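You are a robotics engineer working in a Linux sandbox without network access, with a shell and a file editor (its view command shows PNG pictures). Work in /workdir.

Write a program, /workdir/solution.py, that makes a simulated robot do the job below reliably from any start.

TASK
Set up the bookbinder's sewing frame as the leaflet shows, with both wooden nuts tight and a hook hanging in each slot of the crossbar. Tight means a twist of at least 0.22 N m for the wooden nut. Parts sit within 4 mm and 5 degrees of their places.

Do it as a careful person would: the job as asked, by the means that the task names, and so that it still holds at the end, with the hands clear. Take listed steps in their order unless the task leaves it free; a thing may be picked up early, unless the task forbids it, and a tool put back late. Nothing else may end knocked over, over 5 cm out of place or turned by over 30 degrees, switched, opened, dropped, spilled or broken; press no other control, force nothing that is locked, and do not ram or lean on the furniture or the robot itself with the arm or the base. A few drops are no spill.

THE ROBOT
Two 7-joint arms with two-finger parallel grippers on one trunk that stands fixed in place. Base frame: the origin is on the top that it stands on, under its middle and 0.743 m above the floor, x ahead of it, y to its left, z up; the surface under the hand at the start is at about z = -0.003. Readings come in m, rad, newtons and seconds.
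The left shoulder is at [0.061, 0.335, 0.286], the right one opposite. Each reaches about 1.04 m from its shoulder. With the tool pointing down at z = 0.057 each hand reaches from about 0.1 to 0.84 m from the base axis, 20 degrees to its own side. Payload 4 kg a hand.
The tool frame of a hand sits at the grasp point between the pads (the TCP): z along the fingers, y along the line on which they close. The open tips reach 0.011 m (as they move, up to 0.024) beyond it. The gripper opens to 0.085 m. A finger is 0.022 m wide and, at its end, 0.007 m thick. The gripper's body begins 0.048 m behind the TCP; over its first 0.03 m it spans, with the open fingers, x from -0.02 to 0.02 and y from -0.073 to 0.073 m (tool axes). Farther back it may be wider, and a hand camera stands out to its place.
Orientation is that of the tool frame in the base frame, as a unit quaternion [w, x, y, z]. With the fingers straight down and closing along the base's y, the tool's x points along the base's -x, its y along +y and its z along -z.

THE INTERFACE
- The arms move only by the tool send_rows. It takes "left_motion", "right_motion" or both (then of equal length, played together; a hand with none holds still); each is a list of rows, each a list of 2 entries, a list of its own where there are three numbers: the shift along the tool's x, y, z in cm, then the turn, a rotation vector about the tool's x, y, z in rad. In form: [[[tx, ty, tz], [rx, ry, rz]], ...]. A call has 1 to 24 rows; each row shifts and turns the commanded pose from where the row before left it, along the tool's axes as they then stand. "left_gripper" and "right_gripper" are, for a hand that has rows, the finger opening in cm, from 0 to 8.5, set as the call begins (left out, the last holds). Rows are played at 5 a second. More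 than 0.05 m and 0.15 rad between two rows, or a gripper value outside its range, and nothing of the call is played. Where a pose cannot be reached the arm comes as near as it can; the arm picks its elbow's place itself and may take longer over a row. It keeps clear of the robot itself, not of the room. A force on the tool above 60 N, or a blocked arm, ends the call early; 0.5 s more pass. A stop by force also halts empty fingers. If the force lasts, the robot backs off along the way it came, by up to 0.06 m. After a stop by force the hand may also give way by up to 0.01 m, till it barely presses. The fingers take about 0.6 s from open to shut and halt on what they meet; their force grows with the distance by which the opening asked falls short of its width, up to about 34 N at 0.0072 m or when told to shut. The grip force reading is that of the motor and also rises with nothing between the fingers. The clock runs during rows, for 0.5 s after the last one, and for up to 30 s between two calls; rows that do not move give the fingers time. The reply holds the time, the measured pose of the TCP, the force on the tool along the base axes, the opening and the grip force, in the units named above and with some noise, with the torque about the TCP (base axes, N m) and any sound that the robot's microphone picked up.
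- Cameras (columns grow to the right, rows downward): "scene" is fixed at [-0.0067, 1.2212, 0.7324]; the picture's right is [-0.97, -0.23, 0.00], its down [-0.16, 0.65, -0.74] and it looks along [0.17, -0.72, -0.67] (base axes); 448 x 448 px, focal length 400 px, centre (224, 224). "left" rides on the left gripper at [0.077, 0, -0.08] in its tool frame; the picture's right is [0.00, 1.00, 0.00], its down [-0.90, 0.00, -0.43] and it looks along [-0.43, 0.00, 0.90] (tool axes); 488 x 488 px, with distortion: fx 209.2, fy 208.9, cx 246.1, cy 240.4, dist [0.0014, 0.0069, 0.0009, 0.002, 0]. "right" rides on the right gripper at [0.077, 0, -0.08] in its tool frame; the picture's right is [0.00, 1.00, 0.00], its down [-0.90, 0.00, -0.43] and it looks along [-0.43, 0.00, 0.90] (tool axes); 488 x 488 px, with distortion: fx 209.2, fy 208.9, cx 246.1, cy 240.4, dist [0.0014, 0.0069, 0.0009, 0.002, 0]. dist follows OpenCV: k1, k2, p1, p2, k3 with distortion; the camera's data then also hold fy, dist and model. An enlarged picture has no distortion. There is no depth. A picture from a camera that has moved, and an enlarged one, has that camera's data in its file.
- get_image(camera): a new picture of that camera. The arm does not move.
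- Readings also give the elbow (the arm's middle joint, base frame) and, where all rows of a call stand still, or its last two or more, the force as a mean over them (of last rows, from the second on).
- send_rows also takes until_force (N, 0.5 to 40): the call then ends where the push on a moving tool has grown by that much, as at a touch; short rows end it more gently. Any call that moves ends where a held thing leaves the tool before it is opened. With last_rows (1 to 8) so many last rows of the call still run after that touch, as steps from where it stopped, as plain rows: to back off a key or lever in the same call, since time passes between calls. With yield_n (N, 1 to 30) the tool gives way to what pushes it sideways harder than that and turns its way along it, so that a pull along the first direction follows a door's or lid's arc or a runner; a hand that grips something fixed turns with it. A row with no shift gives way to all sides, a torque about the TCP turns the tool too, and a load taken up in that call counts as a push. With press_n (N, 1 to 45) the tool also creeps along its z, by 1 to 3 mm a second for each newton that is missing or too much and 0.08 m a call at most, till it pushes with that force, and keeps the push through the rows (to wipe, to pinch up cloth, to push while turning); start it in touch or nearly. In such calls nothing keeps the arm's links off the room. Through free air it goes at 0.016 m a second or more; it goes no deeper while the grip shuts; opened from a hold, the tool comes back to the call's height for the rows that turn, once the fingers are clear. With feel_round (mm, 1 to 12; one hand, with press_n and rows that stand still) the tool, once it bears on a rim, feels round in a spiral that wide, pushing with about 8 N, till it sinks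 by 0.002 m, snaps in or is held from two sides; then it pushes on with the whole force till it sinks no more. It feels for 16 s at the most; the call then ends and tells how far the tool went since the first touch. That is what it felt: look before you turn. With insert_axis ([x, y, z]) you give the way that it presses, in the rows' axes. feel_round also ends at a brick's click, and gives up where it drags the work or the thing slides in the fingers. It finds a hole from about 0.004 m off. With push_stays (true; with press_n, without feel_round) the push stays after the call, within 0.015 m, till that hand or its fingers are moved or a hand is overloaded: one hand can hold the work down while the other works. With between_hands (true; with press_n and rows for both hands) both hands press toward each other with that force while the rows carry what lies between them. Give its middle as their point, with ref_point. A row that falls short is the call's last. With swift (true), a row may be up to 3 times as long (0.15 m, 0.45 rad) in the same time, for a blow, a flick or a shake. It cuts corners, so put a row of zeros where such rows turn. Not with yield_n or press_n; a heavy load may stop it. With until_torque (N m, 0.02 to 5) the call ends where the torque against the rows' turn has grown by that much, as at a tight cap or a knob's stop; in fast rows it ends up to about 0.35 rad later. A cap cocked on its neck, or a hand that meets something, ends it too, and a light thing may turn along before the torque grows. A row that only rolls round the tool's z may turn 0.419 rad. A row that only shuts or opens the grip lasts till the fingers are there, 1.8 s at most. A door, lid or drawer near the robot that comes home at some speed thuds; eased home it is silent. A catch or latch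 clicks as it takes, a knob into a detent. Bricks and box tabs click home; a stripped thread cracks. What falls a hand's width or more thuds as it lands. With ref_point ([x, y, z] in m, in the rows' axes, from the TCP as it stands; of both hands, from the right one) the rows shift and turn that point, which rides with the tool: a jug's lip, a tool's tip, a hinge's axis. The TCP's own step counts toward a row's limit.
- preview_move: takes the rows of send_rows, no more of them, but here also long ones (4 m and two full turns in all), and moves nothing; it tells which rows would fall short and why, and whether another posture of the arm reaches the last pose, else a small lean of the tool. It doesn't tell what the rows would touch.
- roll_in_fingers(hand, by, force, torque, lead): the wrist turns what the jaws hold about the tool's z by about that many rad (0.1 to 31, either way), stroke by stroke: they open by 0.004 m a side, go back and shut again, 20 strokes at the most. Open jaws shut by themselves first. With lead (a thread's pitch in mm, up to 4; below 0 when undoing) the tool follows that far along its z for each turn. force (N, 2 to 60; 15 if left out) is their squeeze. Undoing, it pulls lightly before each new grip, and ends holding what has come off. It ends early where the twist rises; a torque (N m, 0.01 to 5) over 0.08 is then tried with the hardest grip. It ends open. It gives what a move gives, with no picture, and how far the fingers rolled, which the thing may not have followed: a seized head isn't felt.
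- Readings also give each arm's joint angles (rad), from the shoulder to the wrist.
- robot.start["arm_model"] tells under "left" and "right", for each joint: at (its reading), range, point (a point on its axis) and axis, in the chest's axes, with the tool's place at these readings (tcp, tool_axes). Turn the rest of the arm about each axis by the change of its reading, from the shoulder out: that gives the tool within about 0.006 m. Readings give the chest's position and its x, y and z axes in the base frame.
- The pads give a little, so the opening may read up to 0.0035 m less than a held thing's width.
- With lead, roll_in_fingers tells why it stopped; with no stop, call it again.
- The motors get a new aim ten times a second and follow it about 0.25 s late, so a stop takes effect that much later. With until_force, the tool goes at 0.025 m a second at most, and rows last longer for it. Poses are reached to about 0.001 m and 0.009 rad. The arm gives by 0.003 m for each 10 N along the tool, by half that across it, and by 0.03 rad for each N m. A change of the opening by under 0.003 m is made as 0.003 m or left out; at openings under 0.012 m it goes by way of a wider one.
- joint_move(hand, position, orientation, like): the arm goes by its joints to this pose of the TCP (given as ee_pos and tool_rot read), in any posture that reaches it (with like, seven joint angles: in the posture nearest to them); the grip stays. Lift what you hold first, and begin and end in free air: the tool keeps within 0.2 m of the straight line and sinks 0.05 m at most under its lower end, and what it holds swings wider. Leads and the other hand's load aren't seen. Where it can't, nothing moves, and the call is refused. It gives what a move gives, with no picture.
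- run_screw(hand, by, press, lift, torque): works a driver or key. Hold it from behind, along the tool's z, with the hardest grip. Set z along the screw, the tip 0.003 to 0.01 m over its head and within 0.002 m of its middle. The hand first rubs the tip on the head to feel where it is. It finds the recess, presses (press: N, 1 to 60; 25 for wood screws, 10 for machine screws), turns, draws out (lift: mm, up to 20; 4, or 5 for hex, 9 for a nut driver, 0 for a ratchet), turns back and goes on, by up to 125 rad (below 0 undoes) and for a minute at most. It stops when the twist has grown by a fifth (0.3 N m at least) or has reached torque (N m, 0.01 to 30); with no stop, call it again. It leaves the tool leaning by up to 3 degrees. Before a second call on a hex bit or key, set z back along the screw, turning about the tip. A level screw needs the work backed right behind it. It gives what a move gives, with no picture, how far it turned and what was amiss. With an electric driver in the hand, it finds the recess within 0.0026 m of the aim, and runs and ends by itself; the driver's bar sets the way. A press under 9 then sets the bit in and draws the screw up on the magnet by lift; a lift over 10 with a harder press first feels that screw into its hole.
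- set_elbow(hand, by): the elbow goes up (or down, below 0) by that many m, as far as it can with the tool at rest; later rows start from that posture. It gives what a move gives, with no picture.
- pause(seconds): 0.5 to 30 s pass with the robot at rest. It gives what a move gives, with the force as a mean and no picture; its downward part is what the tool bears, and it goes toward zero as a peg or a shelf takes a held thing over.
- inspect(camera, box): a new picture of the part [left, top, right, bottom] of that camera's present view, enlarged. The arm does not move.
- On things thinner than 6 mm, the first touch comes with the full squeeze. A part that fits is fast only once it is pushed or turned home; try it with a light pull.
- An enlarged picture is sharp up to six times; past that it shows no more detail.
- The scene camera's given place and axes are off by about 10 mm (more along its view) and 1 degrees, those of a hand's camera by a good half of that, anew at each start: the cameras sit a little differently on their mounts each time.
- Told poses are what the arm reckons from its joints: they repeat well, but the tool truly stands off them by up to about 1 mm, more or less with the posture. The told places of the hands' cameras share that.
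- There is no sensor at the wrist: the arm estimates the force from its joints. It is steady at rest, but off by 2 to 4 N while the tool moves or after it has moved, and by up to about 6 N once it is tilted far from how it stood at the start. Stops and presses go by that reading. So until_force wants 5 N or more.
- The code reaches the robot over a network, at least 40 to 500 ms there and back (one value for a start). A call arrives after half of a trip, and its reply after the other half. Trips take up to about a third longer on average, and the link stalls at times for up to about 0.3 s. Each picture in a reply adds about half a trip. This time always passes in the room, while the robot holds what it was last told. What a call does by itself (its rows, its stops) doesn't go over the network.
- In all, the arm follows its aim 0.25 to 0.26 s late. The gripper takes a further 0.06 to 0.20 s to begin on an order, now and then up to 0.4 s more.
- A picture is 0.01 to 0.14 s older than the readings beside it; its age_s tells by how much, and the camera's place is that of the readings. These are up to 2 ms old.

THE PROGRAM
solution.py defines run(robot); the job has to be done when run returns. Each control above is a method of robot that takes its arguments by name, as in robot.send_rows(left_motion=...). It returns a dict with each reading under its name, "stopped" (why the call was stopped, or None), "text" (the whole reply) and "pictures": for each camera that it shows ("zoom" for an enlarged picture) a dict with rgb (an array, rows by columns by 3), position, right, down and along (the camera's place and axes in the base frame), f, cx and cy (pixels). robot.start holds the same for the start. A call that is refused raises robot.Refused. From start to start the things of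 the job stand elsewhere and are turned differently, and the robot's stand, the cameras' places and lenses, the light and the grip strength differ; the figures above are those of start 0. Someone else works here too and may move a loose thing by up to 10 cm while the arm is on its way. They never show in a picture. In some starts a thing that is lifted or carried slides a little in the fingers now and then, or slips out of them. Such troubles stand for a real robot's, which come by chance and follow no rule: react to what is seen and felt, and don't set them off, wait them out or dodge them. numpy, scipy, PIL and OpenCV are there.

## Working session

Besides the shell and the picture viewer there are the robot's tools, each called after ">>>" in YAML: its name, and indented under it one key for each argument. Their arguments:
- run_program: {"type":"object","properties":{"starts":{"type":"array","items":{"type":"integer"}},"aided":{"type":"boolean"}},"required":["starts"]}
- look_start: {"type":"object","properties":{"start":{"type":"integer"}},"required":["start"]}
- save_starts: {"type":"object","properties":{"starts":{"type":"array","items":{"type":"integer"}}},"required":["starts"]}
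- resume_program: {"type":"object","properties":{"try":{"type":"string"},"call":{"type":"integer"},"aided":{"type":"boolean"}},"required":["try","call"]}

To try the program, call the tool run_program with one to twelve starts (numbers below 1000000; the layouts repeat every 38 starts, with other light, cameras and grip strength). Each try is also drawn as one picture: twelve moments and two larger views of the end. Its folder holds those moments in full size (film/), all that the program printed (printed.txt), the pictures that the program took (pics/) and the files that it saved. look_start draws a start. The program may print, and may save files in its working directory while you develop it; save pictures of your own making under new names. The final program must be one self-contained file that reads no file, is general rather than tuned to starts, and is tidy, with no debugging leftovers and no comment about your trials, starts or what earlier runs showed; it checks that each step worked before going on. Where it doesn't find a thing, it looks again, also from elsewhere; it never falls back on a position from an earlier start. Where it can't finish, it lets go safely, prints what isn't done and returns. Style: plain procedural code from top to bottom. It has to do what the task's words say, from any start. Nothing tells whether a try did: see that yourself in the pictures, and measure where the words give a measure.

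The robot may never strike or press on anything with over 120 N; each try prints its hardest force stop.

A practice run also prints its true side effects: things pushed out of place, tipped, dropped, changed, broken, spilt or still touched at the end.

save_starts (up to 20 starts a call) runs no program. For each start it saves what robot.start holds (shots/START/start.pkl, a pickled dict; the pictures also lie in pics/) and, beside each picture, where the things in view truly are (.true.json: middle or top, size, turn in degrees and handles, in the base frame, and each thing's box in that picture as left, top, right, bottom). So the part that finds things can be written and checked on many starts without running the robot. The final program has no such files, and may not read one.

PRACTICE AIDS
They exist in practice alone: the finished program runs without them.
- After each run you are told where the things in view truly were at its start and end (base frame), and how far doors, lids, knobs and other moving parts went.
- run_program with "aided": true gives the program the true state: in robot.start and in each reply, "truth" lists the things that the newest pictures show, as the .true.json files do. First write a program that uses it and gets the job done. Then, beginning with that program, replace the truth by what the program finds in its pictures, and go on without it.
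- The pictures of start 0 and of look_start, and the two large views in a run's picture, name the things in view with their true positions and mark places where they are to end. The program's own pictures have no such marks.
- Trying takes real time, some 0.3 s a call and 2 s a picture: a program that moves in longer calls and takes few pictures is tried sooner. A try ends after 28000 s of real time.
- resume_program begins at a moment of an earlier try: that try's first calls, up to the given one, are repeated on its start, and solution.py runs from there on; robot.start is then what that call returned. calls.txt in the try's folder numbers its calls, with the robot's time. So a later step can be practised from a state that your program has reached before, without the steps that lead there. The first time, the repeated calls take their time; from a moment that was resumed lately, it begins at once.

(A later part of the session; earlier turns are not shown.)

```bash
cd /workdir && cat src/e_plan.py
```

```text
# ---------------------------------------------------------------- planning a move

WIDTH = {"crossbar": 0.034, "nut": 0.04, "hook": 0.02}
ENTRY = {"upright": TENON, "crossbar": UPRIGHT_HEIGHT - SHOULDER_HEIGHT, "nut": 0.0155, "hook": 0.052}
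SYMMETRY = {"upright": 4, "crossbar": 2, "nut": 24, "hook": 1}
BEST_TILT = {"upright": -0.45, "crossbar": 0.0, "nut": 0.0, "hook": 0.0}
TURN_STEP = 0.13


def tilt_of(tools):
    return np.arctan2(tools[..., 2, 0], -tools[..., 2, 2])


def grip_width(kind, pose):
    return job.scale * WIDTH.get(kind, 0.014 if stands(pose) else 0.024)


def tool_over(place, width, yaw, tilt):
    """The tool pose that holds something of this width with the finger tips just clear of the place under it."""
    height = 0.003 + PAD * np.cos(tilt) + 0.011 * np.abs(np.sin(tilt))
    return shift(*place[:2], place[2] + height) @ downward(yaw, tilt) @ shift(z=PAD - tip_length(width))


def grasps(kind, pose):
    """Tool poses that take a part as it rests, and a cost for each."""
    axis = pose[:3, 0 if stands(pose) else 2]
    count = 24 if stands(pose) and kind != "crossbar" else 2
    yaws, tilts = grid(np.arctan2(axis[1], axis[0]) + np.arange(count) * 2 * np.pi / count,
                       np.arange(-5, 6) * 0.15 if stands(pose) else np.arange(-6, 7) * 0.15).T
    if kind == "crossbar":
        places = [((x, 0, 0), 30 * abs(x)) for x in (0, -0.03, 0.03, -0.06, 0.06)]
    elif kind == "upright":
        places = [((0, 0, SHOULDER_HEIGHT if stands(pose) else 0.135), 0)]
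    else:
        places = [((0, 0, 0 if stands(pose) else 0.008), 0)]
    tools, costs = [], []
    for place, cost in places:
        x, y, z = apply(pose, np.array([place]) * job.scale)[0]
        tools.append(tool_over((x, y, z if stands(pose) else job.table), grip_width(kind, pose), yaws, tilts))
        costs.append(cost + (kind == "hook") * 2 * np.cos(yaws - yaws[0]) ** 8)
    return np.vstack(tools), np.hstack(costs)


def reach_cost(hand, tools, width, part, rise=HOVER):
    """What it costs to come down on these tool poses with the fingers open."""
    joints = posture(hand, np.stack([tools, shift(z=rise) @ tools]))
    cost = crowding(hand, joints, min(width + SPARE, WIDE_OPEN), 0.04, skip=[part], both_arms=False).sum(0)
    return np.where(np.abs(joints[0] - joints[1]).max(-1) < 1.0, cost, np.inf)


def place_cost(hand, tools, width, part):
    cost = np.full(tools.shape[:-2], np.inf)
    fair = np.abs(tilt_of(tools)) < 0.93
    cost[fair] = (reach_cost(hand, tools[fair], width, part, HOVER + ENTRY[part.kind])
                  + 3 * np.abs(tilt_of(tools[fair]) - BEST_TILT[part.kind]))
    return cost


def plan_move(part, pose, goals):
    """The cheapest way to take a part from pose to one of goals: its cost, the hand and the grasp."""
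    picks, costs = grasps(part.kind, pose)
    width, options = grip_width(part.kind, pose), []
    for hand in SIDE:
        effort = 0.1 * np.minimum(norm(posture(hand, shift(z=HOVER) @ picks) - joints_now(hand), axis=-1), 3)
        total = costs + effort + reach_cost(hand, picks, width, part)
        fair = np.isfinite(total)
        total[fair] += place_cost(hand, goals[:, None] @ inv(pose) @ picks[fair], width, part).min(0)
        options.append((total.min(), hand, picks[total.argmin()]))
    return min(options, key=lambda option: option[0])


def goals_of(seat):
    """The poses in which a part fills this seat."""
    return (np.eye(4) if seat.base is None else seat.base.pose) @ seat.pose @ turns(seat.symmetry)


def new_seat(kind, base, pose):
    return SimpleNamespace(kind=kind, base=base, pose=pose, symmetry=SYMMETRY[kind], entry=ENTRY[kind] * job.scale)


def plan_for(part, seat):
    """The cost of taking a part to a seat, from where it rests or as it is held."""
    for hand in SIDE:
        if job.held[hand] is part:
            return place_cost(hand, goals_of(seat) @ inv(part.in_hand), part.width, part).min()
    return plan_move(part, part.pose, goals_of(seat))[0]


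def spare_seat(part, seat):
    """A free place on the table where the part can be set down to be gripped in a way that reaches the seat."""
    random = np.random.default_rng(job.troubles)
    spots = shift(*random.choice(job.ground.data, 1500).T) @ turn("z", random.uniform(0, 2 * np.pi, 1500))
    poses = spots @ shift(*-part.home[:2, 3]) @ part.home
    centres = apply(poses, BALLS[part.kind][:, :3] * job.scale)[..., :2]
    things = np.vstack([job.obstacles.data, TRUNK_BALLS[:, :3]] + [part_balls(other)[:, :3] for other in job.parts])
    free = ((cKDTree(things[:, :2]).query(centres)[0].min(1) > 0.07)
            & (job.ground.query(centres[:, :, None] + circle(0.05, 6))[0].max((1, 2)) < 0.015))
    spares = [SimpleNamespace(kind=part.kind, base=None, pose=pose, symmetry=1, entry=0.0) for pose in poses[free][:60]]
    costs = [plan_for(part, spare) + plan_move(part, spare.pose, goals_of(seat))[0] for spare in spares]
    if np.isinf(min(costs, default=np.inf)):
        raise Trouble(f"no grasp takes the {part.kind} to its place")
    return spares[np.argmin(costs)]


def plan_turning(nut):
    """The hand and the tool poses, TURN_STEP apart, of a long and free stroke that tightens the nut."""
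    place, width, options = goals_of(nut.seat)[0, :3, 3], grip_width("nut", nut.pose), []
    for hand in SIDE:
        for tilt in np.arange(-4, 5) * 0.15:
            yaws = np.arange(0, -12, -TURN_STEP)
            tools = tool_over(place, width, yaws, tilt + 0 * yaws)
            jumps = np.abs(np.diff(posture(hand, tools), axis=0)).max(-1) > 0.4
            costs = np.where(jumps, np.inf, reach_cost(hand, tools[:-1], width, nut))
            for count in (40, 32, 24, 16, 8):
                worst = np.lib.stride_tricks.sliding_window_view(costs, count).max(1)
                options.append((worst.min() + 10 * abs(tilt) + 60 / count, hand, tools[worst.argmin():][:count]))
    cost, hand, stroke = min(options, key=lambda option: option[0])
    if np.isinf(cost):
        raise Trouble("no hand can turn the nut")
    return hand, stroke
```

```bash
cd /workdir && cat src/f_do.py; cat dev/wrap.py
```

```text
# ---------------------------------------------------------------- looking closely

CLOSE_UPS = {"upright": [[0, 0, 0.185, 0.04], [0, 0, 0.02, 0.04]], "crossbar": [[0, 0, 0.02, 0.09]],
             "nut": [[0, 0, 0.012, 0.04]], "hook": [[0, 0, -0.015, 0.05]]}
CLOSE_REACHES = (0.008, 0.006, 0.004, 0.002, 0.001)
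LEAST_SUPPORT = 0.5


def close_ups(part):
    return moved(part.pose, np.array(CLOSE_UPS[part.kind]) * job.scale)


def look_twice(hand, tool, balls):
    """Goes beside a tool pose and then to it; returns pictures of balls and of the held part from both places."""
    part, pictures = job.held[hand], []
    sides = tool @ shift(y=np.array([-0.07, 0.07]))
    cost = crowding(hand, posture(hand, sides), opening_now(hand), 0.06, load_balls(hand), [part])
    cost[np.abs(posture(hand, sides) - posture(hand, tool)).max(1) > 1] = np.inf
    for move, pose in (travel, sides[cost.argmin()] if np.isfinite(cost.min()) else tool), (slide, tool):
        move(hand, pose)
        pictures += look(hand, np.vstack([close_ups(part), balls]) if part else balls)
    return pictures


def measure_spin(part, pictures, name, span):
    """Finds how a round part is turned about its axis, by edges that look alike every span."""
    place, poses = part.pose[:3, 3], part.pose @ turns(round(span / 0.26), span)
    best_fit(part, poses, pictures, [0.0007, 0.0007, 0, 0, 0, 0, 0.12, 0], (0.003, 0.002, 0.001, 0.0005), [name])
    part.pose[:3, 3] = place


def measure(part, poses, pictures, leeway, axes=None):
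    """Fits a part to close pictures, then its finer edges; returns the support."""
    hung = part.kind == "hook" and stands(part.pose) and not hand_with(part)
    names = [part.kind] + ["shank"] * (part.kind == "hook" and not hung)
    support = best_fit(part, poses, pictures, leeway, CLOSE_REACHES, names, axes)
    if part.kind == "crossbar":
        fit(part, pictures, np.multiply(leeway, 0.5), (0.002, 0.001), ["crossbar", "chamfers"], axes)
    elif part.kind == "upright" and not part.seat:
        measure_spin(part, pictures, "tenon", np.pi / 2)
    elif part.kind == "hook" and not part.seat:
        measure_spin(part, pictures, *(("rail", np.pi) if hung else ("bow", 2 * np.pi)))
    return support


def measure_resting(part, pictures, rise=0.003):
    """Measures a part that rests on something; tells whether it is there."""
    before = part.pose
    support = measure(part, [before], pictures, [0.005, 0.005, rise, 0, 0, 0.02 if part.seat else 0.1, 0, 0])
    if support < LEAST_SUPPORT:
        part.pose = before
    return support >= LEAST_SUPPORT


def measure_held(hand, pictures):
    """Measures how the part sits in the fingers, where it may have slid and turned."""
    part, tool = job.held[hand], tool_now(hand)
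    carried = [SimpleNamespace(**{**vars(p), "pose": tool @ inv(p.tool) @ p.pose, "tool": tool}) for p in pictures]
    pads = tool @ shift(z=tip_length(opening_now(hand)) - PAD) @ turn("y", -tilt_of(tool))
    drops, tilts = grid(np.arange(0, 0.04 if part.kind == "upright" else 0.016, 0.008), [0, -0.08, 0.08, -0.16, 0.16]).T
    poses = shift(z=-drops) @ pads @ turn("y", tilts) @ inv(pads) @ tool @ part.in_hand
    leeway = [0.0005 if part.kind in ("nut", "hook") else 0.003, 0.0005, 0.004, 0.004, 0.03, 0.004, 0, 0]
    if measure(part, poses, carried, leeway, pads) < LEAST_SUPPORT:
        raise Trouble(f"the {part.kind} is not to be seen in the fingers")
    part.in_hand = inv(tool) @ part.pose


def measure_base(base, pictures):
    """Measures the bed or the seated crossbar; what is built on it goes along."""
    before = base.pose
    if measure(base, [before], pictures, [0.004, 0.004, 0.002, 0, 0, 0.02, 0, 0]) < LEAST_SUPPORT:
        base.pose = before
        raise Trouble(f"the {base.kind} is not where it was")
    for part in job.parts:
        if part.seat and part.seat.base is base:
            part.pose = base.pose @ inv(before) @ part.pose


def lose(part):
    """Forgets a part, so that it is sought anew around where it last was."""
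    job.parts = [other for other in job.parts if other is not part]
    job.held = {hand: None if held is part else held for hand, held in job.held.items()}
    job.lost_at = part.pose[:2, 3]


# ---------------------------------------------------------------- handling the parts

SEARCH = np.array([[0, 0, 0], [0, 0, 1], [0, 0, -1], [0, 1, 0], [0, -1, 0], [1, 0, 0], [-1, 0, 0]])
YAW_STEP = {"upright": 0.04, "crossbar": 0.012, "nut": 0.0, "hook": 0.12}
PROUD = {"upright": 0.0, "crossbar": 0.0, "nut": 0.0115, "hook": 0.0}  # how far a part stands over its seat when let go
SQUEEZE = 0.004
TIGHT = 0.33  # N m


def pick_up(part, seat):
    """Goes over a part, measures it, grips it so that it can reach the seat, and lifts it; returns the hand."""
    measured = False
    for _ in range(4):
        cost, hand, grasp = plan_move(part, part.pose, goals_of(seat))
        if np.isinf(cost):
            raise Trouble(f"no grasp takes the {part.kind} to its place")
        hover = shift(z=HOVER) @ grasp
        change = inv(job.aim[hand]) @ hover
        if measured and norm(change[:3, 3]) < 0.02 and norm(rotation_vector(change)) < 0.35:
            break
        park(OTHER[hand])
        measured = measure_resting(part, look_twice(hand, hover, close_ups(part)))
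        if not measured:
            job.doubts.append(part.pose[:3, 3])
            lose(part)
            raise Trouble(f"the {part.kind} is not where it was")
    else:
        raise Trouble(f"the {part.kind} keeps moving")
    width = grip_width(part.kind, part.pose)
    slide(hand, hover, **{hand + "_gripper": 100 * (width + SPARE)})
    if slide(hand, grasp, 0.005, until_force=7) and tool_now(hand)[2, 3] > grasp[2, 3] + 0.003:
        raise Trouble(f"the fingers met something on their way to the {part.kind}")
    expected = part.pose
    if not measure_resting(part, look(hand, close_ups(part)), 0) or norm((part.pose - expected)[:3, 3]) > 0.004:
        raise Trouble(f"the {part.kind} is not between the fingers")
    set_grip(hand, 0)
    if not -0.005 < opening_now(hand) - width < 0.002:
        set_grip(hand, width + SPARE)
        raise Trouble(f"the fingers missed the {part.kind}")
    job.held[hand], part.home, part.in_hand, part.width = part, expected, inv(grasp) @ expected, width
    if slide(hand, shift(z=HOVER + 0.02) @ grasp, 0.01):
        raise Trouble(f"lifting the {part.kind} was stopped: {job.reading['stopped']}")
    return hand


def line_up(hand, seat, goal):
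    """Measures the held part and its seat, from beside goal and from above it; returns the goal as it then is."""
    part = job.held[hand]
    above = shift(z=seat.entry + 0.05) @ goal @ inv(part.in_hand)
    mouth = [*goal[:2, 3], seat.base.pose[2, 3] if seat.base is job.bed else goal[2, 3], 0.2 if part.kind == "crossbar" else 0.05]
    pictures = look_twice(hand, above, [mouth])
    measure_held(hand, pictures)
    if seat.base:
        measure_base(seat.base, pictures)
    return min(goals_of(seat), key=lambda pose: norm(pose - part.pose))


def lower(hand, goal, entry):
    """Lowers the held part toward goal, truing its line on the way; returns how far it stops above goal.

    Where it meets the rim, it is lifted again and tried a little to each side.
    """
    part, correction = job.held[hand], np.zeros(2)
    for height in entry + np.array([0.024, 0.016, 0.009, 0.004]):
        slide(hand, shift(*correction, height) @ goal @ inv(part.in_hand), 0.015)
        tip = apply(inv(goal) @ tool_now(hand) @ part.in_hand, np.array([[0, 0, -entry * (part.kind == "hook")]]))[0]
        correction -= goal[:2, :2] @ tip[:2]
    for x, y, yaw in SEARCH * [0.0015, 0.0015, YAW_STEP[part.kind]]:
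        tool = shift(*correction) @ goal @ shift(x, y) @ turn("z", yaw) @ inv(part.in_hand)
        slide(hand, shift(z=height) @ tool, 0.003)
        slide(hand, shift(z=-0.003) @ tool, 0.003, until_force=6.5)
        short = tool_now(hand)[2, 3] - tool[2, 3]
        if short < PROUD[part.kind] * job.scale + 0.003:
            slide(hand, shift(z=short + 0.001) @ tool)
            break
        height = min(short, entry) + 0.005
    return short


def put_down(hand, seat):
    """Carries the held part over its seat, measures both, lowers it home and lets go."""
    part = job.held[hand]
    for _ in range(5):
        tools = goals_of(seat) @ inv(part.in_hand)
        costs = place_cost(hand, tools, part.width, part) + 0.3 * norm(rotation_vector(inv(tools) @ job.aim[hand]), axis=1)
        if np.isinf(costs.min()):
            raise Trouble(f"the {part.kind} cannot reach its place as it is held")
        goal = line_up(hand, seat, goals_of(seat)[costs.argmin()])
        if norm(rotation_vector(inv(goal) @ part.pose)) < 0.15:
            short = lower(hand, goal, seat.entry)
            if short < PROUD[part.kind] * job.scale + 0.003:
                break
            slide(hand, shift(z=seat.entry + 0.025 - short) @ job.aim[hand], 0.01)
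    else:
        raise Trouble(f"the {part.kind} does not go in")
    part.pose, part.seat = shift(z=np.clip(short, 0, PROUD[part.kind])) @ goals_of(seat)[0], seat if seat.base else None
    job.held[hand] = None
    set_grip(hand, part.width + SPARE)
    slide(hand, shift(z=HOVER) @ job.aim[hand], 0.015)
    set_grip(hand, WIDE_OPEN)
    if not measure_resting(part, look_twice(hand, job.aim[hand], close_ups(part))):
        raise Trouble(f"the {part.kind} is not in its place")


def twist_at(hand, tool, width):
    """Grips the nut, turns on to this pose and lets go; returns the twist that the fingers had held."""
    set_grip(hand, width - SQUEEZE)
    follow(hand, [tool, tool])
    held = job.reading[hand + "_moment"][2]
    set_grip(hand, width + SPARE)
    return held - job.reading[hand + "_moment"][2]


def tighten(nut):
    """Turns a nut down stroke by stroke; where its twist has stopped a stroke, that twist is measured."""
    hand, stroke = plan_turning(nut)
    park(OTHER[hand])
    if not measure_resting(nut, look_twice(hand, shift(z=HOVER) @ stroke[0], close_ups(nut))):
        raise Trouble("the nut is not on its pin")
    stroke = shift(*(nut.pose - goals_of(nut.seat)[0])[:2, 3]) @ stroke
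    sinking = shift(z=-np.arange(len(stroke)) * TURN_STEP * PITCH / (2 * np.pi)) @ stroke
    nudges = nut.pose @ turn("z", -0.05 * np.arange(1, 9)) @ inv(nut.pose) @ stroke[0]
    width = grip_width("nut", nut.pose)
    set_grip(hand, width + SPARE)
    if slide(hand, stroke[0], 0.005, until_force=7):
        raise Trouble("the fingers met something on their way to the nut")
    for _ in range(int(60 / TURN_STEP / len(stroke)) + 2):
        set_grip(hand, width - SQUEEZE)
        stopped = follow(hand, sinking[1:], until_torque=0.3)
        set_grip(hand, width + SPARE)
        job.aim[hand] = tool_now(hand)
        reached = norm(rotation_vector(inv(stroke) @ job.aim[hand]), axis=1).argmin()
        follow(hand, stroke[:reached + 1:2][::-1], swift=True)
        if stopped and any(twist_at(hand, tool, width) > TIGHT for tool in nudges):
            nut.tight = True
            break
    slide(hand, shift(z=HOVER) @ job.aim[hand], 0.015)
    set_grip(hand, WIDE_OPEN)
    nut.pose = goals_of(nut.seat)[0]
    measure_resting(nut, look_twice(hand, job.aim[hand], close_ups(nut)))
    if not nut.tight:
        raise Trouble("the nut does not come tight")


# ---------------------------------------------------------------- the job

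def open_seats():
    """The empty seats of the leaflet's next step."""
    bar = next(iter(parts_of("crossbar")), None)
    steps = [("upright", job.bed, shift(POST_X, 0, -TENON)), ("crossbar", job.bed, shift([0], 0, SHOULDER_HEIGHT - TENON)),
             ("nut", bar, shift(POST_X, 0, BAR_HEIGHT)), ("hook", bar, shift(SLOT_X, 0, BAR_HEIGHT))]
    for kind, base, poses in steps:
        taken = [part.seat.pose for part in parts_of(kind) if part.seat]
        seats = [new_seat(kind, base, pose) for pose in sized(poses) if all(norm(pose - other) > 0.02 for other in taken)]
        if seats:
            return seats
    return []


def next_step():
    """Does the next thing that the job needs; returns False if nothing is left."""
    if job.bed is None:
        survey()
        find_bed()
        take_stock()
        return True
    for nut in parts_of("nut"):
        if nut.seat and not nut.tight:
            tighten(nut)
            return True
    seats = open_seats()
    if not seats:
        return False
    loose = [part for part in parts_of(seats[0].kind) if not part.seat]
    if len(loose) < len(seats):
        spot, job.lost_at = job.lost_at, None
        survey() if spot is None else survey(spot, 0.3)
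        take_stock()
        if len(parts_of(seats[0].kind)) < COUNT[seats[0].kind]:
            raise Trouble(f"a {seats[0].kind} is not to be seen")
        return True
    hand = next((hand for hand in SIDE if job.held[hand]), None)
    cost, part, seat = min(((plan_for(part, seat), part, seat) for part in ([job.held[hand]] if hand else loose)
                            for seat in seats), key=lambda option: option[0])
    if np.isinf(cost):
        seat = spare_seat(part, seat)
    put_down(hand or pick_up(part, seat), seat)
    return True


def back_off():
    """After trouble: takes the hands up from the work."""
    for hand in SIDE:
        poses = shift(z=np.linspace(0, HOVER, 8)) @ job.aim[hand]
        cost = crowding(hand, posture(hand, poses), opening_now(hand), 0.04, load_balls(hand), [job.held[hand]])
        slide(hand, poses[cost.argmin() if np.isfinite(cost.min()) else -1], 0.015)
        if job.held[hand] is None:
            set_grip(hand, WIDE_OPEN)


def run(robot):
    begin(robot)
    while job.troubles < 12:
        try:
            if job.troubles:
                back_off()
            while next_step():
                pass
            break
        except Trouble as trouble:
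            print("Trouble:", trouble)
            job.troubles += 1
    for hand in SIDE:
        park(hand)
"""Development wrapper: runs dev/main.py, logs against the truth and saves what the fits saw."""
import sys,pickle,time,traceback,copy,os
import numpy as np
np.set_printoptions(precision=1,suppress=True,linewidth=200,legacy='1.25')
NAME={'bed':'sewing frame bed','upright':'frame upright','crossbar':'crossbar','nut':'wooden nut','hook':'tape hook'}
CENTRE={'bed':(0,-.049,-.017),'upright':(0,0,.1065),'crossbar':(0,0,.01),'nut':(0,0,.0125),'hook':(0,0,-.0193)}
def go(robot,M,max_trouble=99,body=None):
    j=M.job; log=open('log.txt','w'); truth={'now':[],'all':[]}; recs=[]; t0=time.time()
    def L(*a): print('%6.1f'%j.reading.get('time',0),*a,file=log,flush=True)
    class Spy:
        start=robot.start; Refused=robot.Refused
        def __getattr__(s,name):
            f=getattr(robot,name)
            def g(**kw):
                try: r=f(**kw)
                except robot.Refused as e:
                    h=kw.get('hand'); L('REFUSED',name,e,h and j.reading[h+'_joint angles'],np.round(kw.get('like',0),2).tolist()); raise
                if r.get('truth'): truth['last']=r['truth']
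                if r.get('truth') and r.get('pictures'):
                    truth['now']=list(r['truth'])+(truth['now'] if name=='inspect' else [])
                    for t in r['truth']:
                        if not any(t['name']==u['name'] and np.allclose(t['centre'],u['centre'],atol=.003) for u in truth['all']): truth['all'].append(t)
                if name in('send_rows','joint_move','roll_in_fingers'):
                    h=kw.get('hand') or ('left' if 'left_motion' in kw else 'right')
                    extra=[l[:170] for l in r['text'].split('\n') if l and not l.startswith(('left_','right_','chest','time','left joints','right joints','stopped'))]
                    opts={k:v for k,v in kw.items() if k not in(h+'_motion','hand','position','orientation','like')}
                    if r['stopped'] or extra or opts: print('%6.1f'%r['time'],'  ',name[:5],h[0],opts,'p',r[h+'_ee_pos'],'F',r[h+'_force'],'M',r[h+'_moment'],'w',r[h+'_grip_width'],(r['stopped'] or '').replace('the force on the tool changed by as much as was asked','force')[:200],extra or '',file=log,flush=True)
                return r
            return g
    np_=M.new_picture
    def new_picture(hand,data):
        p=np_(hand,data); p.data=dict(data,rgb=np.asarray(data['rgb'],np.uint8)); p.reading={k:v for k,v in j.reading.items() if k not in('pictures','text','truth')}; return p
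    M.new_picture=new_picture
    def err(part):
        c=M.apply(part.pose,np.array([CENTRE[part.kind]])*j.scale)[0]; ts=[t for t in truth['now'] if t['name']==NAME[part.kind]] or [t for t in truth['all'] if t['name']==NAME[part.kind]]
        if not ts: return 'at %s'%(c*1000)
        t=min(ts,key=lambda t:np.linalg.norm(c-t['centre'])); sym={'upright':90,'nut':1,'hook':360 if part.pose[2,3]>.15 else 180}.get(part.kind,180); yaw=np.degrees(np.arctan2(part.pose[1,0],part.pose[0,0]))
        return 'at %s err %s yaw %.1f tilt %.1f/%s'%((c*1000).round(),(c-t['centre'])*1000,(yaw-t['yaw']+sym/2)%sym-sym/2,np.degrees(np.arccos(min(1,part.pose[2,2]))),t['tilt'])
    def record(tag,part,before,pictures,support):
        L(tag,part.kind,'sup %.2f'%support,'moved',(part.pose-before)[:3,3]*1000,err(part))
        recs.append(dict(tag=tag,kind=part.kind,before=before,after=part.pose,support=support,pictures=[(p.hand,p.data,p.reading) for p in pictures],truth=truth['now'],scale=j.scale,table=j.table,mount=dict(j.mount),others=[(q.kind,q.pose) for q in j.parts if q is not part],held={h:(q.kind,q.in_hand,q.pose) for h,q in j.held.items() if q and q is not part}))
    me=M.measure
    def measure(part,poses,pictures,*a,**k):
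        b=poses[0]; s=me(part,poses,pictures,*a,**k); record({'measure_held':'held','measure_base':'base'}.get(sys._getframe(1).f_code.co_name,'rest'),part,b,pictures,s); return s
    M.measure=measure
    ts=M.take_stock; surveys=[]
    def take_stock():
        known=list(j.parts); snap=dict(raw=[(p.hand,p.data,p.reading) for p in j.pictures],depths=[p.depth for p in j.pictures],votes=list(j.votes),cloud=j.cloud,mount=dict(j.mount),known_free=j.known_free,reading=j.pictures[-1].reading if j.pictures else None,truth=list(truth['all']),scale=j.scale,table=j.table,parts=[(q.kind,q.pose) for q in j.parts])
        pickle.dump(snap,open('survey%s.pkl'%(len(surveys) or ''),'wb')); surveys.append(1); ts(); truth['now']=[]
        L('stock scale %.4f table %.1f'%(j.scale,j.table*1000),'bed',err(j.bed))
        for p in j.parts:
            if not any(p is q for q in known): L('  found',p.kind,err(p))
    M.take_stock=take_stock
    def traced(name,show=lambda r:''):
        f=getattr(M,name)
        def g(*a,**k):
            name in('lower','twist_at','plan_turning') or L('>',name,*[x if isinstance(x,str) else getattr(x,'kind','') for x in a])
            try: r=f(*a,**k)
            except M.Trouble as e: L('!!',name,e); raise
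            if show(r): L('<',name,show(r))
            return r
        setattr(M,name,g)
    for n in('survey','put_down','tighten'): traced(n)
    traced('pick_up',lambda h:'%s tilt %.0f'%(h,np.degrees(M.tilt_of(j.aim[h])))); traced('lower',lambda r:'short %.1f'%(r*1000))
    traced('plan_turning',lambda r:'%s tilt %.0f n %d'%(r[0],np.degrees(M.tilt_of(r[1][0])),len(r[1])))
    traced('twist_at',lambda r:'%.2f'%r)
    bo=M.back_off; count=[]
    def back_off(*a):
        count.append(1)
        if len(count)>max_trouble: raise KeyboardInterrupt
        return bo(*a)
    M.back_off=back_off
    try: body(Spy(),L,truth,recs,record) if body else M.run(Spy())
    except KeyboardInterrupt: print('stopped by the wrapper')
    except Exception: traceback.print_exc(file=log); print(traceback.format_exc()[-400:])
    [pickle.dump(recs[k:k+6],open('fits%02d.pkl'%(k//6),'wb')) for k in range(0,len(recs),6)]; L('end; real %.0f s, cpu %.0f s'%(time.time()-t0,time.process_time()))
```

>>> run_program:
  starts: [9,15,18,19,20,21,22,25,27]
  aided: true

```text
start 9: the program ran to its end; ended at 1154 s after 760 calls; force stops 0; side effects: none; picture: runs/024_start9/film.png
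truly, at the start (base frame, m): 
truly, at the end (base frame, m):

start 15: the program ran to its end; ended at 1288 s after 814 calls; force stops 0; side effects: none; picture: runs/024_start15/film.png
truly, at the start (base frame, m): sewing frame bed middle [0.292, -0.118, 0.012], turned 1.0 degrees; frame upright middle [0.216, 0.043, 0.108], turned -42.0 degrees; frame upright middle [0.13, 0.037, 0.108], turned 127.0 degrees; crossbar middle [0.357, 0.149, 0.005], turned 3.0 degrees; tape hook middle [0.228, -0.308, 0.055], turned -75.0 degrees; tape hook middle [0.243, -0.365, 0.055], turned -75.0 degrees; tape hook middle [0.259, -0.422, 0.055], turned -75.0 degrees; wooden nut middle [0.183, 0.392, 0.007], turned 61.0 degrees; wooden nut middle [0.226, 0.278, 0.007], turned -159.0 degrees; letter o type middle [0.37, -0.514, 0.013], turned -88.0 degrees; letter p type middle [0.372, -0.563, 0.013], turned -88.0 degrees; letter a type middle [0.315, -0.517, 0.013], turned -88.0 degrees; letter e type middle [0.317, -0.565, 0.013], turned -88.0 degrees; letter r type middle [0.374, -0.612, 0.013], turned -88.0 degrees; hook stand middle [0.243, -0.365, 0.035], turned -75.0 degrees; leaflet middle [0.667, -0.059, 0.132], turned -88.0 degrees
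truly, at the end (base frame, m): sewing frame bed middle [0.292, -0.118, 0.012], turned 1.0 degrees; frame upright middle [0.146, -0.066, 0.117], turned -90.0 degrees; frame upright middle [0.437, -0.062, 0.117], turned -179.0 degrees; crossbar middle [0.291, -0.064, 0.203], turned 1.0 degrees; tape hook middle [0.359, -0.063, 0.193], turned 1.0 degrees; tape hook middle [0.289, -0.063, 0.193], turned 3.0 degrees; tape hook middle [0.224, -0.066, 0.193], turned 2.0 degrees; wooden nut middle [0.183, 0.392, 0.007], turned 61.0 degrees; wooden nut middle [0.226, 0.278, 0.007], turned -159.0 degrees; leaflet middle [0.667, -0.059, 0.132], turned -88.0 degrees; hook stand middle [0.243, -0.365, 0.035], turned -75.0 degrees

start 18: the program ran to its end; ended at 1142 s after 704 calls; force stops 0; side effects: none; picture: runs/024_start18/film.png
truly, at the start (base frame, m): sewing frame bed middle [0.361, 0.371, 0.015], turned -77.0 degrees; frame upright middle [0.432, 0.715, 0.098], turned -166.0 degrees; frame upright middle [0.131, 0.703, 0.098], turned 75.0 degrees; crossbar middle [0.436, 0.599, 0.008], turned 7.0 degrees; tape hook middle [0.195, 0.094, 0.052], turned -87.0 degrees; tape hook middle [0.198, 0.042, 0.052], turned -87.0 degrees; tape hook middle [0.201, -0.009, 0.052], turned -87.0 degrees; wooden nut middle [0.148, 0.429, 0.01], turned -64.0 degrees; wooden nut middle [0.089, 0.617, 0.01], turned 7.0 degrees; letter o type middle [0.348, -0.093, 0.018], turned -90.0 degrees; letter a type middle [0.292, -0.093, 0.018], turned -90.0 degrees; hook stand middle [0.198, 0.042, 0.034], turned -87.0 degrees; letter p type middle [0.348, -0.142, 0.018], turned -90.0 degrees; letter e type middle [0.292, -0.142, 0.018], turned -90.0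 degrees; letter r type middle [0.348, -0.191, 0.018], turned -90.0 degrees; letter g type middle [0.293, -0.191, 0.018], turned -90.0 degrees
truly, at the end (base frame, m): sewing frame bed middle [0.361, 0.371, 0.015], turned -77.0 degrees; frame upright middle [0.442, 0.83, 0.014], turned 178.0 degrees; frame upright middle [0.378, 0.504, 0.105], turned 103.0 degrees; crossbar middle [0.396, 0.608, 0.008], turned 11.0 degrees; tape hook middle [0.177, 0.009, 0.012], turned 39.0 degrees; tape hook middle [0.247, -0.081, 0.005], turned 5.0 degrees; tape hook middle [0.305, 0.065, 0.005], turned -125.0 degrees; wooden nut middle [0.148, 0.429, 0.01], turned -64.0 degrees; wooden nut middle [0.089, 0.617, 0.01], turned 7.0 degrees; hook stand middle [0.198, 0.042, 0.034], turned -87.0 degrees; letter a type middle [0.292, -0.093, 0.018], turned -90.0 degrees; letter o type middle [0.348, -0.093, 0.018], turned -90.0 degrees; letter e type middle [0.292, -0.142, 0.018], turned -90.0 degrees; letter p type middle [0.348, -0.142, 0.018], turned -90.0 degrees; letter g type middle [0.293, -0.191, 0.018], turned -90.0 degrees; type case middle [0.32, -0.191, 0.005], turned -90.0 degrees
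Traceback (most recent call last):
  File "/workdir/dev/wrap.py", line 73, in go
    try: body(Spy(),L,truth,recs,record) if body else M.run(Spy())
         ~~~~^^^^^^^^^^^^^^^^^^^^^^^^^^^
  File "/workdir/dev/exp2.py", line 27, in hooks
    cur[:]=M.parts_of('hook')[k%3],seats[k%3]; done.append(1)
           ~~~~~~~~~~~~~~~~~~^^^^^
IndexError: list index out of range

start 19: the program ran to its end; ended at 524 s after 295 calls; force stops 0; side effects: none; picture: runs/024_start19/film.png
truly, at the start (base frame, m): sewing frame bed middle [0.358, 0.408, 0.006], turned 96.0 degrees; frame upright middle [0.329, 0.93, 0.09], turned 26.0 degrees; frame upright middle [0.15, 0.547, 0.09], turned 104.0 degrees; crossbar middle [0.46, 0.643, -0.001], turned -7.0 degrees; tape hook middle [0.163, 0.236, 0.043], turned -99.0 degrees; tape hook middle [0.154, 0.184, 0.043], turned -99.0 degrees; tape hook middle [0.146, 0.133, 0.043], turned -99.0 degrees; wooden nut middle [0.261, 0.693, 0.002], turned 168.0 degrees; wooden nut middle [0.202, 0.764, 0.002], turned 111.0 degrees; letter o type middle [0.359, -0.051, 0.008], turned -95.0 degrees; letter a type middle [0.305, -0.047, 0.008], turned -95.0 degrees; letter p type middle [0.355, -0.099, 0.008], turned -95.0 degrees; letter e type middle [0.301, -0.095, 0.008], turned -95.0 degrees; letter r type middle [0.351, -0.147, 0.008], turned -95.0 degrees; letter g type middle [0.298, -0.142, 0.008], turned -95.0 degrees; type case middle [0.324, -0.144, -0.004], turned -95.0 degrees
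truly, at the end (base frame, m): sewing frame bed middle [0.358, 0.408, 0.006], turned 96.0 degrees; frame upright middle [0.205, 0.863, 0.006], turned 29.0 degrees; frame upright middle [0.325, 0.276, 0.098], turned 96.0 degrees; crossbar middle [0.454, 0.648, -0.001], turned -1.0 degrees; tape hook middle [0.163, 0.236, 0.043], turned -99.0 degrees; tape hook middle [0.431, 0.622, 0.007], turned 11.0 degrees; tape hook middle [0.132, 0.191, 0.0], turned -84.0 degrees; wooden nut middle [0.261, 0.693, 0.002], turned 168.0 degrees; upright stand middle [0.394, 0.768, 0.005], turned -95.0 degrees; book middle [0.704, 0.82, 0.025], turned -94.0 degrees; book middle [0.704, 0.82, 0.002], turned -98.0 degrees; steel chase middle [0.299, -0.393, -0.001], turned -95.0 degrees; leaflet middle [0.612, -0.419, 0.127], turned -95.0 degrees; letter y type middle [0.344, -0.242, 0.008], turned -95.0 degrees; letter l type middle [0.29, -0.237, 0.008], turned -95.0 degrees; leaflet middle [0.664, 0.26, 0.127], turned -89.0 degrees
Traceback (most recent call last):
  File "/workdir/dev/wrap.py", line 73, in go
    try: body(Spy(),L,truth,recs,record) if body else M.run(Spy())
         ~~~~^^^^^^^^^^^^^^^^^^^^^^^^^^^
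  File "/workdir/dev/exp2.py", line 27, in hooks
    cur[:]=M.parts_of('hook')[k%3],seats[k%3]; done.append(1)
           ~~~~~~~~~~~~~~~~~~^^^^^
IndexError: list index out of range

start 20: the program ran to its end; ended at 240 s after 85 calls; force stops 0; side effects: none; picture: runs/024_start20/film.png
truly, at the start (base frame, m): sewing frame bed middle [0.332, 0.199, 0.01], turned 151.0 degrees; frame upright middle [0.488, 0.629, 0.094], turned 134.0 degrees; frame upright middle [0.338, 0.548, 0.094], turned 170.0 degrees; crossbar middle [0.468, 0.369, 0.003], turned -54.0 degrees; tape hook middle [0.232, -0.012, 0.047], turned -164.0 degrees; tape hook middle [0.182, -0.026, 0.047], turned -164.0 degrees; tape hook middle [0.132, -0.04, 0.047], turned -164.0 degrees; wooden nut middle [0.692, 0.228, 0.005], turned 108.0 degrees; wooden nut middle [0.663, 0.598, 0.005], turned 170.0 degrees; leaflet middle [0.572, -0.051, 0.132], turned -136.0 degrees; hook stand middle [0.182, -0.026, 0.03], turned -164.0 degrees; upright stand middle [0.649, 0.436, 0.009], turned 43.0 degrees; letter o type middle [0.079, -0.149, 0.013], turned -137.0 degrees; letter a type middle [0.041, -0.108, 0.013], turned -137.0 degrees
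truly, at the end (base frame, m): sewing frame bed middle [0.332, 0.199, 0.01], turned 151.0 degrees; frame upright middle [0.488, 0.629, 0.094], turned 134.0 degrees; frame upright middle [0.338, 0.548, 0.094], turned 170.0 degrees; crossbar middle [0.468, 0.369, 0.003], turned -54.0 degrees; tape hook middle [0.232, -0.012, 0.047], turned -164.0 degrees; tape hook middle [0.182, -0.026, 0.047], turned -164.0 degrees; tape hook middle [0.198, 0.153, 0.0], turned 71.0 degrees; wooden nut middle [0.692, 0.228, 0.005], turned 108.0 degrees; wooden nut middle [0.663, 0.598, 0.005], turned 170.0 degrees; hook stand middle [0.182, -0.026, 0.03], turned -164.0 degrees; letter a type middle [0.041, -0.108, 0.013], turned -137.0 degrees; letter o type middle [0.079, -0.149, 0.013], turned -137.0 degrees; letter p type middle [0.044, -0.183, 0.013], turned -137.0 degrees; type case middle [-0.012, -0.197, 0.0], turned -137.0 degrees; leaflet middle [0.572, -0.051, 0.132], turned -136.0 degrees
    ~~~~^^^^^^^^^^^^^^^^^^^^^^^^^^^^^^^^^^^^^^^^^^^^^^^^^^^^^^^^^^^^^^
  File "/workdir/dev/main.py", line 337, in look
    half = np.clip(wide.focal[0] * ball[3] / max(apply(inv(wide.pose), ball[None, :3])[0, 2], 0.02), wide.size / 12, wide.size / 3)
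                                                                       ~~~~^^^^^^^^^^
TypeError: list indices must be integers or slices, not tuple

start 21: the program ran to its end; ended at 312 s after 117 calls; force stops 0; side effects: none; picture: runs/024_start21/film.png
truly, at the start (base frame, m): sewing frame bed middle [0.24, 0.075, 0.011], turned -27.0 degrees; frame upright middle [0.423, 0.16, 0.1], turned 53.0 degrees; frame upright middle [0.466, 0.456, 0.1], turned 46.0 degrees; crossbar middle [0.43, 0.258, 0.004], turned -38.0 degrees; tape hook middle [0.093, -0.101, 0.051], turned -129.0 degrees; tape hook middle [0.059, -0.144, 0.051], turned -129.0 degrees; tape hook middle [0.024, -0.186, 0.051], turned -129.0 degrees; wooden nut middle [0.592, 0.254, 0.007], turned 85.0 degrees; wooden nut middle [0.389, 0.546, 0.007], turned -114.0 degrees; upright stand middle [0.506, 0.36, 0.029], turned -133.0 degrees; leaflet middle [0.551, -0.066, 0.124], turned -137.0 degrees
truly, at the end (base frame, m): sewing frame bed middle [0.24, 0.075, 0.011], turned -27.0 degrees; frame upright middle [0.423, 0.16, 0.1], turned 53.0 degrees; frame upright middle [0.466, 0.456, 0.1], turned 46.0 degrees; crossbar middle [0.43, 0.258, 0.004], turned -38.0 degrees; tape hook middle [0.233, -0.039, 0.001], turned -117.0 degrees; tape hook middle [0.326, -0.241, 0.001], turned 58.0 degrees; tape hook middle [0.024, -0.187, 0.051], turned -129.0 degrees; wooden nut middle [0.592, 0.254, 0.007], turned 85.0 degrees; wooden nut middle [0.389, 0.546, 0.007], turned -114.0 degrees; hook stand middle [0.058, -0.145, 0.032], turned -130.0 degrees; leaflet middle [0.551, -0.066, 0.124], turned -137.0 degrees; letter o type middle [-0.034, -0.258, 0.013],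 turned -133.0 degrees; letter a type middle [-0.073, -0.222, 0.013], turned -133.0 degrees; upright stand middle [0.506, 0.36, 0.029], turned -133.0 degrees; letter p type middle [-0.066, -0.293, 0.013], turned -133.0 degrees
    ~~~~^^^^^^^^^^^^^^^^^^^^^^^^^^^^^^^^^^^^^^^^^^^^^^^^^^^^^^^^^^^^^^
  File "/workdir/dev/main.py", line 337, in look
    half = np.clip(wide.focal[0] * ball[3] / max(apply(inv(wide.pose), ball[None, :3])[0, 2], 0.02), wide.size / 12, wide.size / 3)
                                                                       ~~~~^^^^^^^^^^
TypeError: list indices must be integers or slices, not tuple

start 22: the program ran to its end; ended at 228 s after 88 calls; force stops 0; side effects: none; picture: runs/024_start22/film.png
truly, at the start (base frame, m): sewing frame bed middle [0.458, 0.401, 0.015], turned -26.0 degrees; frame upright middle [0.497, 0.676, 0.105], turned 151.0 degrees; frame upright middle [0.737, 0.566, 0.105], turned -94.0 degrees; crossbar middle [0.624, 0.497, 0.008], turned -43.0 degrees; tape hook middle [0.245, 0.205, 0.055], turned -118.0 degrees; tape hook middle [0.219, 0.157, 0.055], turned -118.0 degrees; tape hook middle [0.193, 0.108, 0.055], turned -118.0 degrees; wooden nut middle [0.475, 0.761, 0.011], turned 84.0 degrees; wooden nut middle [0.579, 0.731, 0.011], turned -5.0 degrees; hook stand middle [0.219, 0.157, 0.036], turned -118.0 degrees; letter o type middle [0.167, -0.031, 0.016], turned -130.0 degrees; letter a type middle [0.127, 0.003, 0.016], turned -130.0 degrees; letter p type middle [0.137, -0.067, 0.016], turned -130.0 degrees; letter e type middle [0.097, -0.033, 0.016], turned -130.0 degrees; letter r type middle [0.107, -0.102, 0.016], turned -130.0 degrees; leaflet middle [0.704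, 0.15, 0.131], turned -129.0 degrees
truly, at the end (base frame, m): sewing frame bed middle [0.458, 0.401, 0.015], turned -26.0 degrees; frame upright middle [0.497, 0.676, 0.105], turned 151.0 degrees; frame upright middle [0.737, 0.566, 0.105], turned -94.0 degrees; crossbar middle [0.624, 0.497, 0.008], turned -43.0 degrees; tape hook middle [0.245, 0.205, 0.055], turned -118.0 degrees; tape hook middle [0.246, 0.056, 0.005], turned 35.0 degrees; tape hook middle [0.19, 0.108, 0.055], turned -117.0 degrees; wooden nut middle [0.475, 0.761, 0.011], turned 84.0 degrees; wooden nut middle [0.579, 0.731, 0.011], turned -5.0 degrees; letter o type middle [0.167, -0.031, 0.016], turned -130.0 degrees; letter a type middle [0.127, 0.003, 0.016], turned -130.0 degrees; letter p type middle [0.137, -0.067, 0.016], turned -130.0 degrees; letter e type middle [0.097, -0.033, 0.016], turned -130.0 degrees; letter r type middle [0.107, -0.102, 0.016], turned -130.0 degrees; type case middle [0.087, -0.085, 0.004], turned -130.0 degrees; hook stand middle [0.219, 0.157, 0.036], turned -118.0 degrees
    ~~~~^^^^^^^^^^^^^^^^^^^^^^^^^^^^^^^^^^^^^^^^^^^^^^^^^^^^^^^^^^^^^^
  File "/workdir/dev/main.py", line 337, in look
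    half = np.clip(wide.focal[0] * ball[3] / max(apply(inv(wide.pose), ball[None, :3])[0, 2], 0.02), wide.size / 12, wide.size / 3)
                                                                       ~~~~^^^^^^^^^^
TypeError: list indices must be integers or slices, not tuple

start 25: the program ran to its end; ended at 253 s after 99 calls; force stops 0; side effects: none; picture: runs/024_start25/film.png
truly, at the start (base frame, m): sewing frame bed middle [0.342, 0.255, 0.013], turned -155.0 degrees; frame upright middle [0.292, 0.707, 0.101], turned 107.0 degrees; frame upright middle [0.127, 0.682, 0.101], turned 101.0 degrees; crossbar middle [0.376, 0.489, 0.006], turned 2.0 degrees; tape hook middle [0.24, 0.008, 0.052], turned -109.0 degrees; tape hook middle [0.223, -0.043, 0.052], turned -109.0 degrees; tape hook middle [0.205, -0.094, 0.052], turned -109.0 degrees; wooden nut middle [0.128, 0.576, 0.009], turned -122.0 degrees; wooden nut middle [0.225, 0.643, 0.009], turned -176.0 degrees; hook stand middle [0.223, -0.043, 0.034], turned -109.0 degrees; upright stand middle [0.351, 0.63, 0.012], turned -95.0 degrees; letter o type middle [0.311, -0.195, 0.014], turned -95.0 degrees; letter a type middle [0.261, -0.191, 0.014], turned -95.0 degrees; letter p type middle [0.307, -0.239, 0.014], turned -95.0 degrees; letter e type middle [0.257, -0.235, 0.014], turned -95.0 degrees; letter r type middle [0.304, -0.284, 0.014], turned -95.0 degrees
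truly, at the end (base frame, m): sewing frame bed middle [0.342, 0.255, 0.013], turned -155.0 degrees; frame upright middle [0.292, 0.707, 0.101], turned 107.0 degrees; frame upright middle [0.127, 0.682, 0.101], turned 101.0 degrees; crossbar middle [0.376, 0.489, 0.006], turned 2.0 degrees; tape hook middle [0.24, 0.008, 0.052], turned -109.0 degrees; tape hook middle [0.223, -0.043, 0.052], turned -109.0 degrees; tape hook middle [0.48, 0.078, 0.006], turned 158.0 degrees; wooden nut middle [0.128, 0.576, 0.009], turned -122.0 degrees; wooden nut middle [0.225, 0.643, 0.009], turned -176.0 degrees; hook stand middle [0.223, -0.043, 0.034], turned -109.0 degrees; letter o type middle [0.311, -0.195, 0.014], turned -95.0 degrees; leaflet middle [0.658, 0.255, 0.139], turned -94.0 degrees; letter a type middle [0.261, -0.191, 0.014], turned -95.0 degrees; letter p type middle [0.307, -0.239, 0.014], turned -95.0 degrees; letter e type middle [0.257, -0.235, 0.014], turned -95.0 degrees; letter r type middle [0.304, -0.284, 0.014], turned -95.0 degrees
    ~~~~^^^^^^^^^^^^^^^^^^^^^^^^^^^^^^^^^^^^^^^^^^^^^^^^^^^^^^^^^^^^^^
  File "/workdir/dev/main.py", line 337, in look
    half = np.clip(wide.focal[0] * ball[3] / max(apply(inv(wide.pose), ball[None, :3])[0, 2], 0.02), wide.size / 12, wide.size / 3)
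                                                                       ~~~~^^^^^^^^^^
TypeError: list indices must be integers or slices, not tuple

start 27: the program ran to its end; ended at 277 s after 107 calls; force stops 0; side effects: none; picture: runs/024_start27/film.png
truly, at the start (base frame, m): sewing frame bed middle [0.32, -0.113, 0.014], turned 16.0 degrees; frame upright middle [0.351, 0.243, 0.102], turned 83.0 degrees; frame upright middle [0.071, 0.075, 0.102], turned -174.0 degrees; crossbar middle [0.305, 0.061, 0.007], turned -167.0 degrees; tape hook middle [0.371, -0.381, 0.053], turned -80.0 degrees; tape hook middle [0.381, -0.435, 0.053], turned -80.0 degrees; tape hook middle [0.39, -0.488, 0.053], turned -80.0 degrees; wooden nut middle [0.201, 0.183, 0.01], turned -160.0 degrees; wooden nut middle [0.119, 0.146, 0.01], turned -106.0 degrees; letter o type middle [0.414, -0.58, 0.014], turned -83.0 degrees; letter p type middle [0.42, -0.623, 0.014], turned -83.0 degrees; hook stand middle [0.381, -0.435, 0.035], turned -80.0 degrees; letter a type middle [0.366, -0.586, 0.014], turned -83.0 degrees; letter r type middle [0.425, -0.666, 0.014], turned -83.0 degrees; letter e type middle [0.371, -0.629, 0.014], turned -83.0 degrees; letter g type middle [0.376, -0.672, 0.014], turned -83.0 degrees
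truly, at the end (base frame, m): sewing frame bed middle [0.32, -0.113, 0.014], turned 16.0 degrees; frame upright middle [0.351, 0.243, 0.102], turned 83.0 degrees; frame upright middle [0.071, 0.075, 0.102], turned -174.0 degrees; crossbar middle [0.305, 0.061, 0.007], turned -167.0 degrees; tape hook middle [0.322, -0.086, 0.037], turned -85.0 degrees; tape hook middle [0.379, -0.433, 0.053], turned -80.0 degrees; tape hook middle [0.388, -0.487, 0.053], turned -80.0 degrees; wooden nut middle [0.201, 0.183, 0.01], turned -160.0 degrees; wooden nut middle [0.119, 0.146, 0.01], turned -106.0 degrees; leaflet middle [0.634, -0.005, 0.124], turned -85.0 degrees; hook stand middle [0.378, -0.432, 0.035], turned -80.0 degrees; upright stand middle [0.287, 0.239, 0.013], turned -83.0 degrees
    ~~~~^^^^^^^^^^^^^^^^^^^^^^^^^^^^^^^^^^^^^^^^^^^^^^^^^^^^^^^^^^^^^^
  File "/workdir/dev/main.py", line 337, in look
    half = np.clip(wide.focal[0] * ball[3] / max(apply(inv(wide.pose), ball[None, :3])[0, 2], 0.02), wide.size / 12, wide.size / 3)
                                                                       ~~~~^^^^^^^^^^
TypeError: list indices must be integers or slices, not tuple
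```

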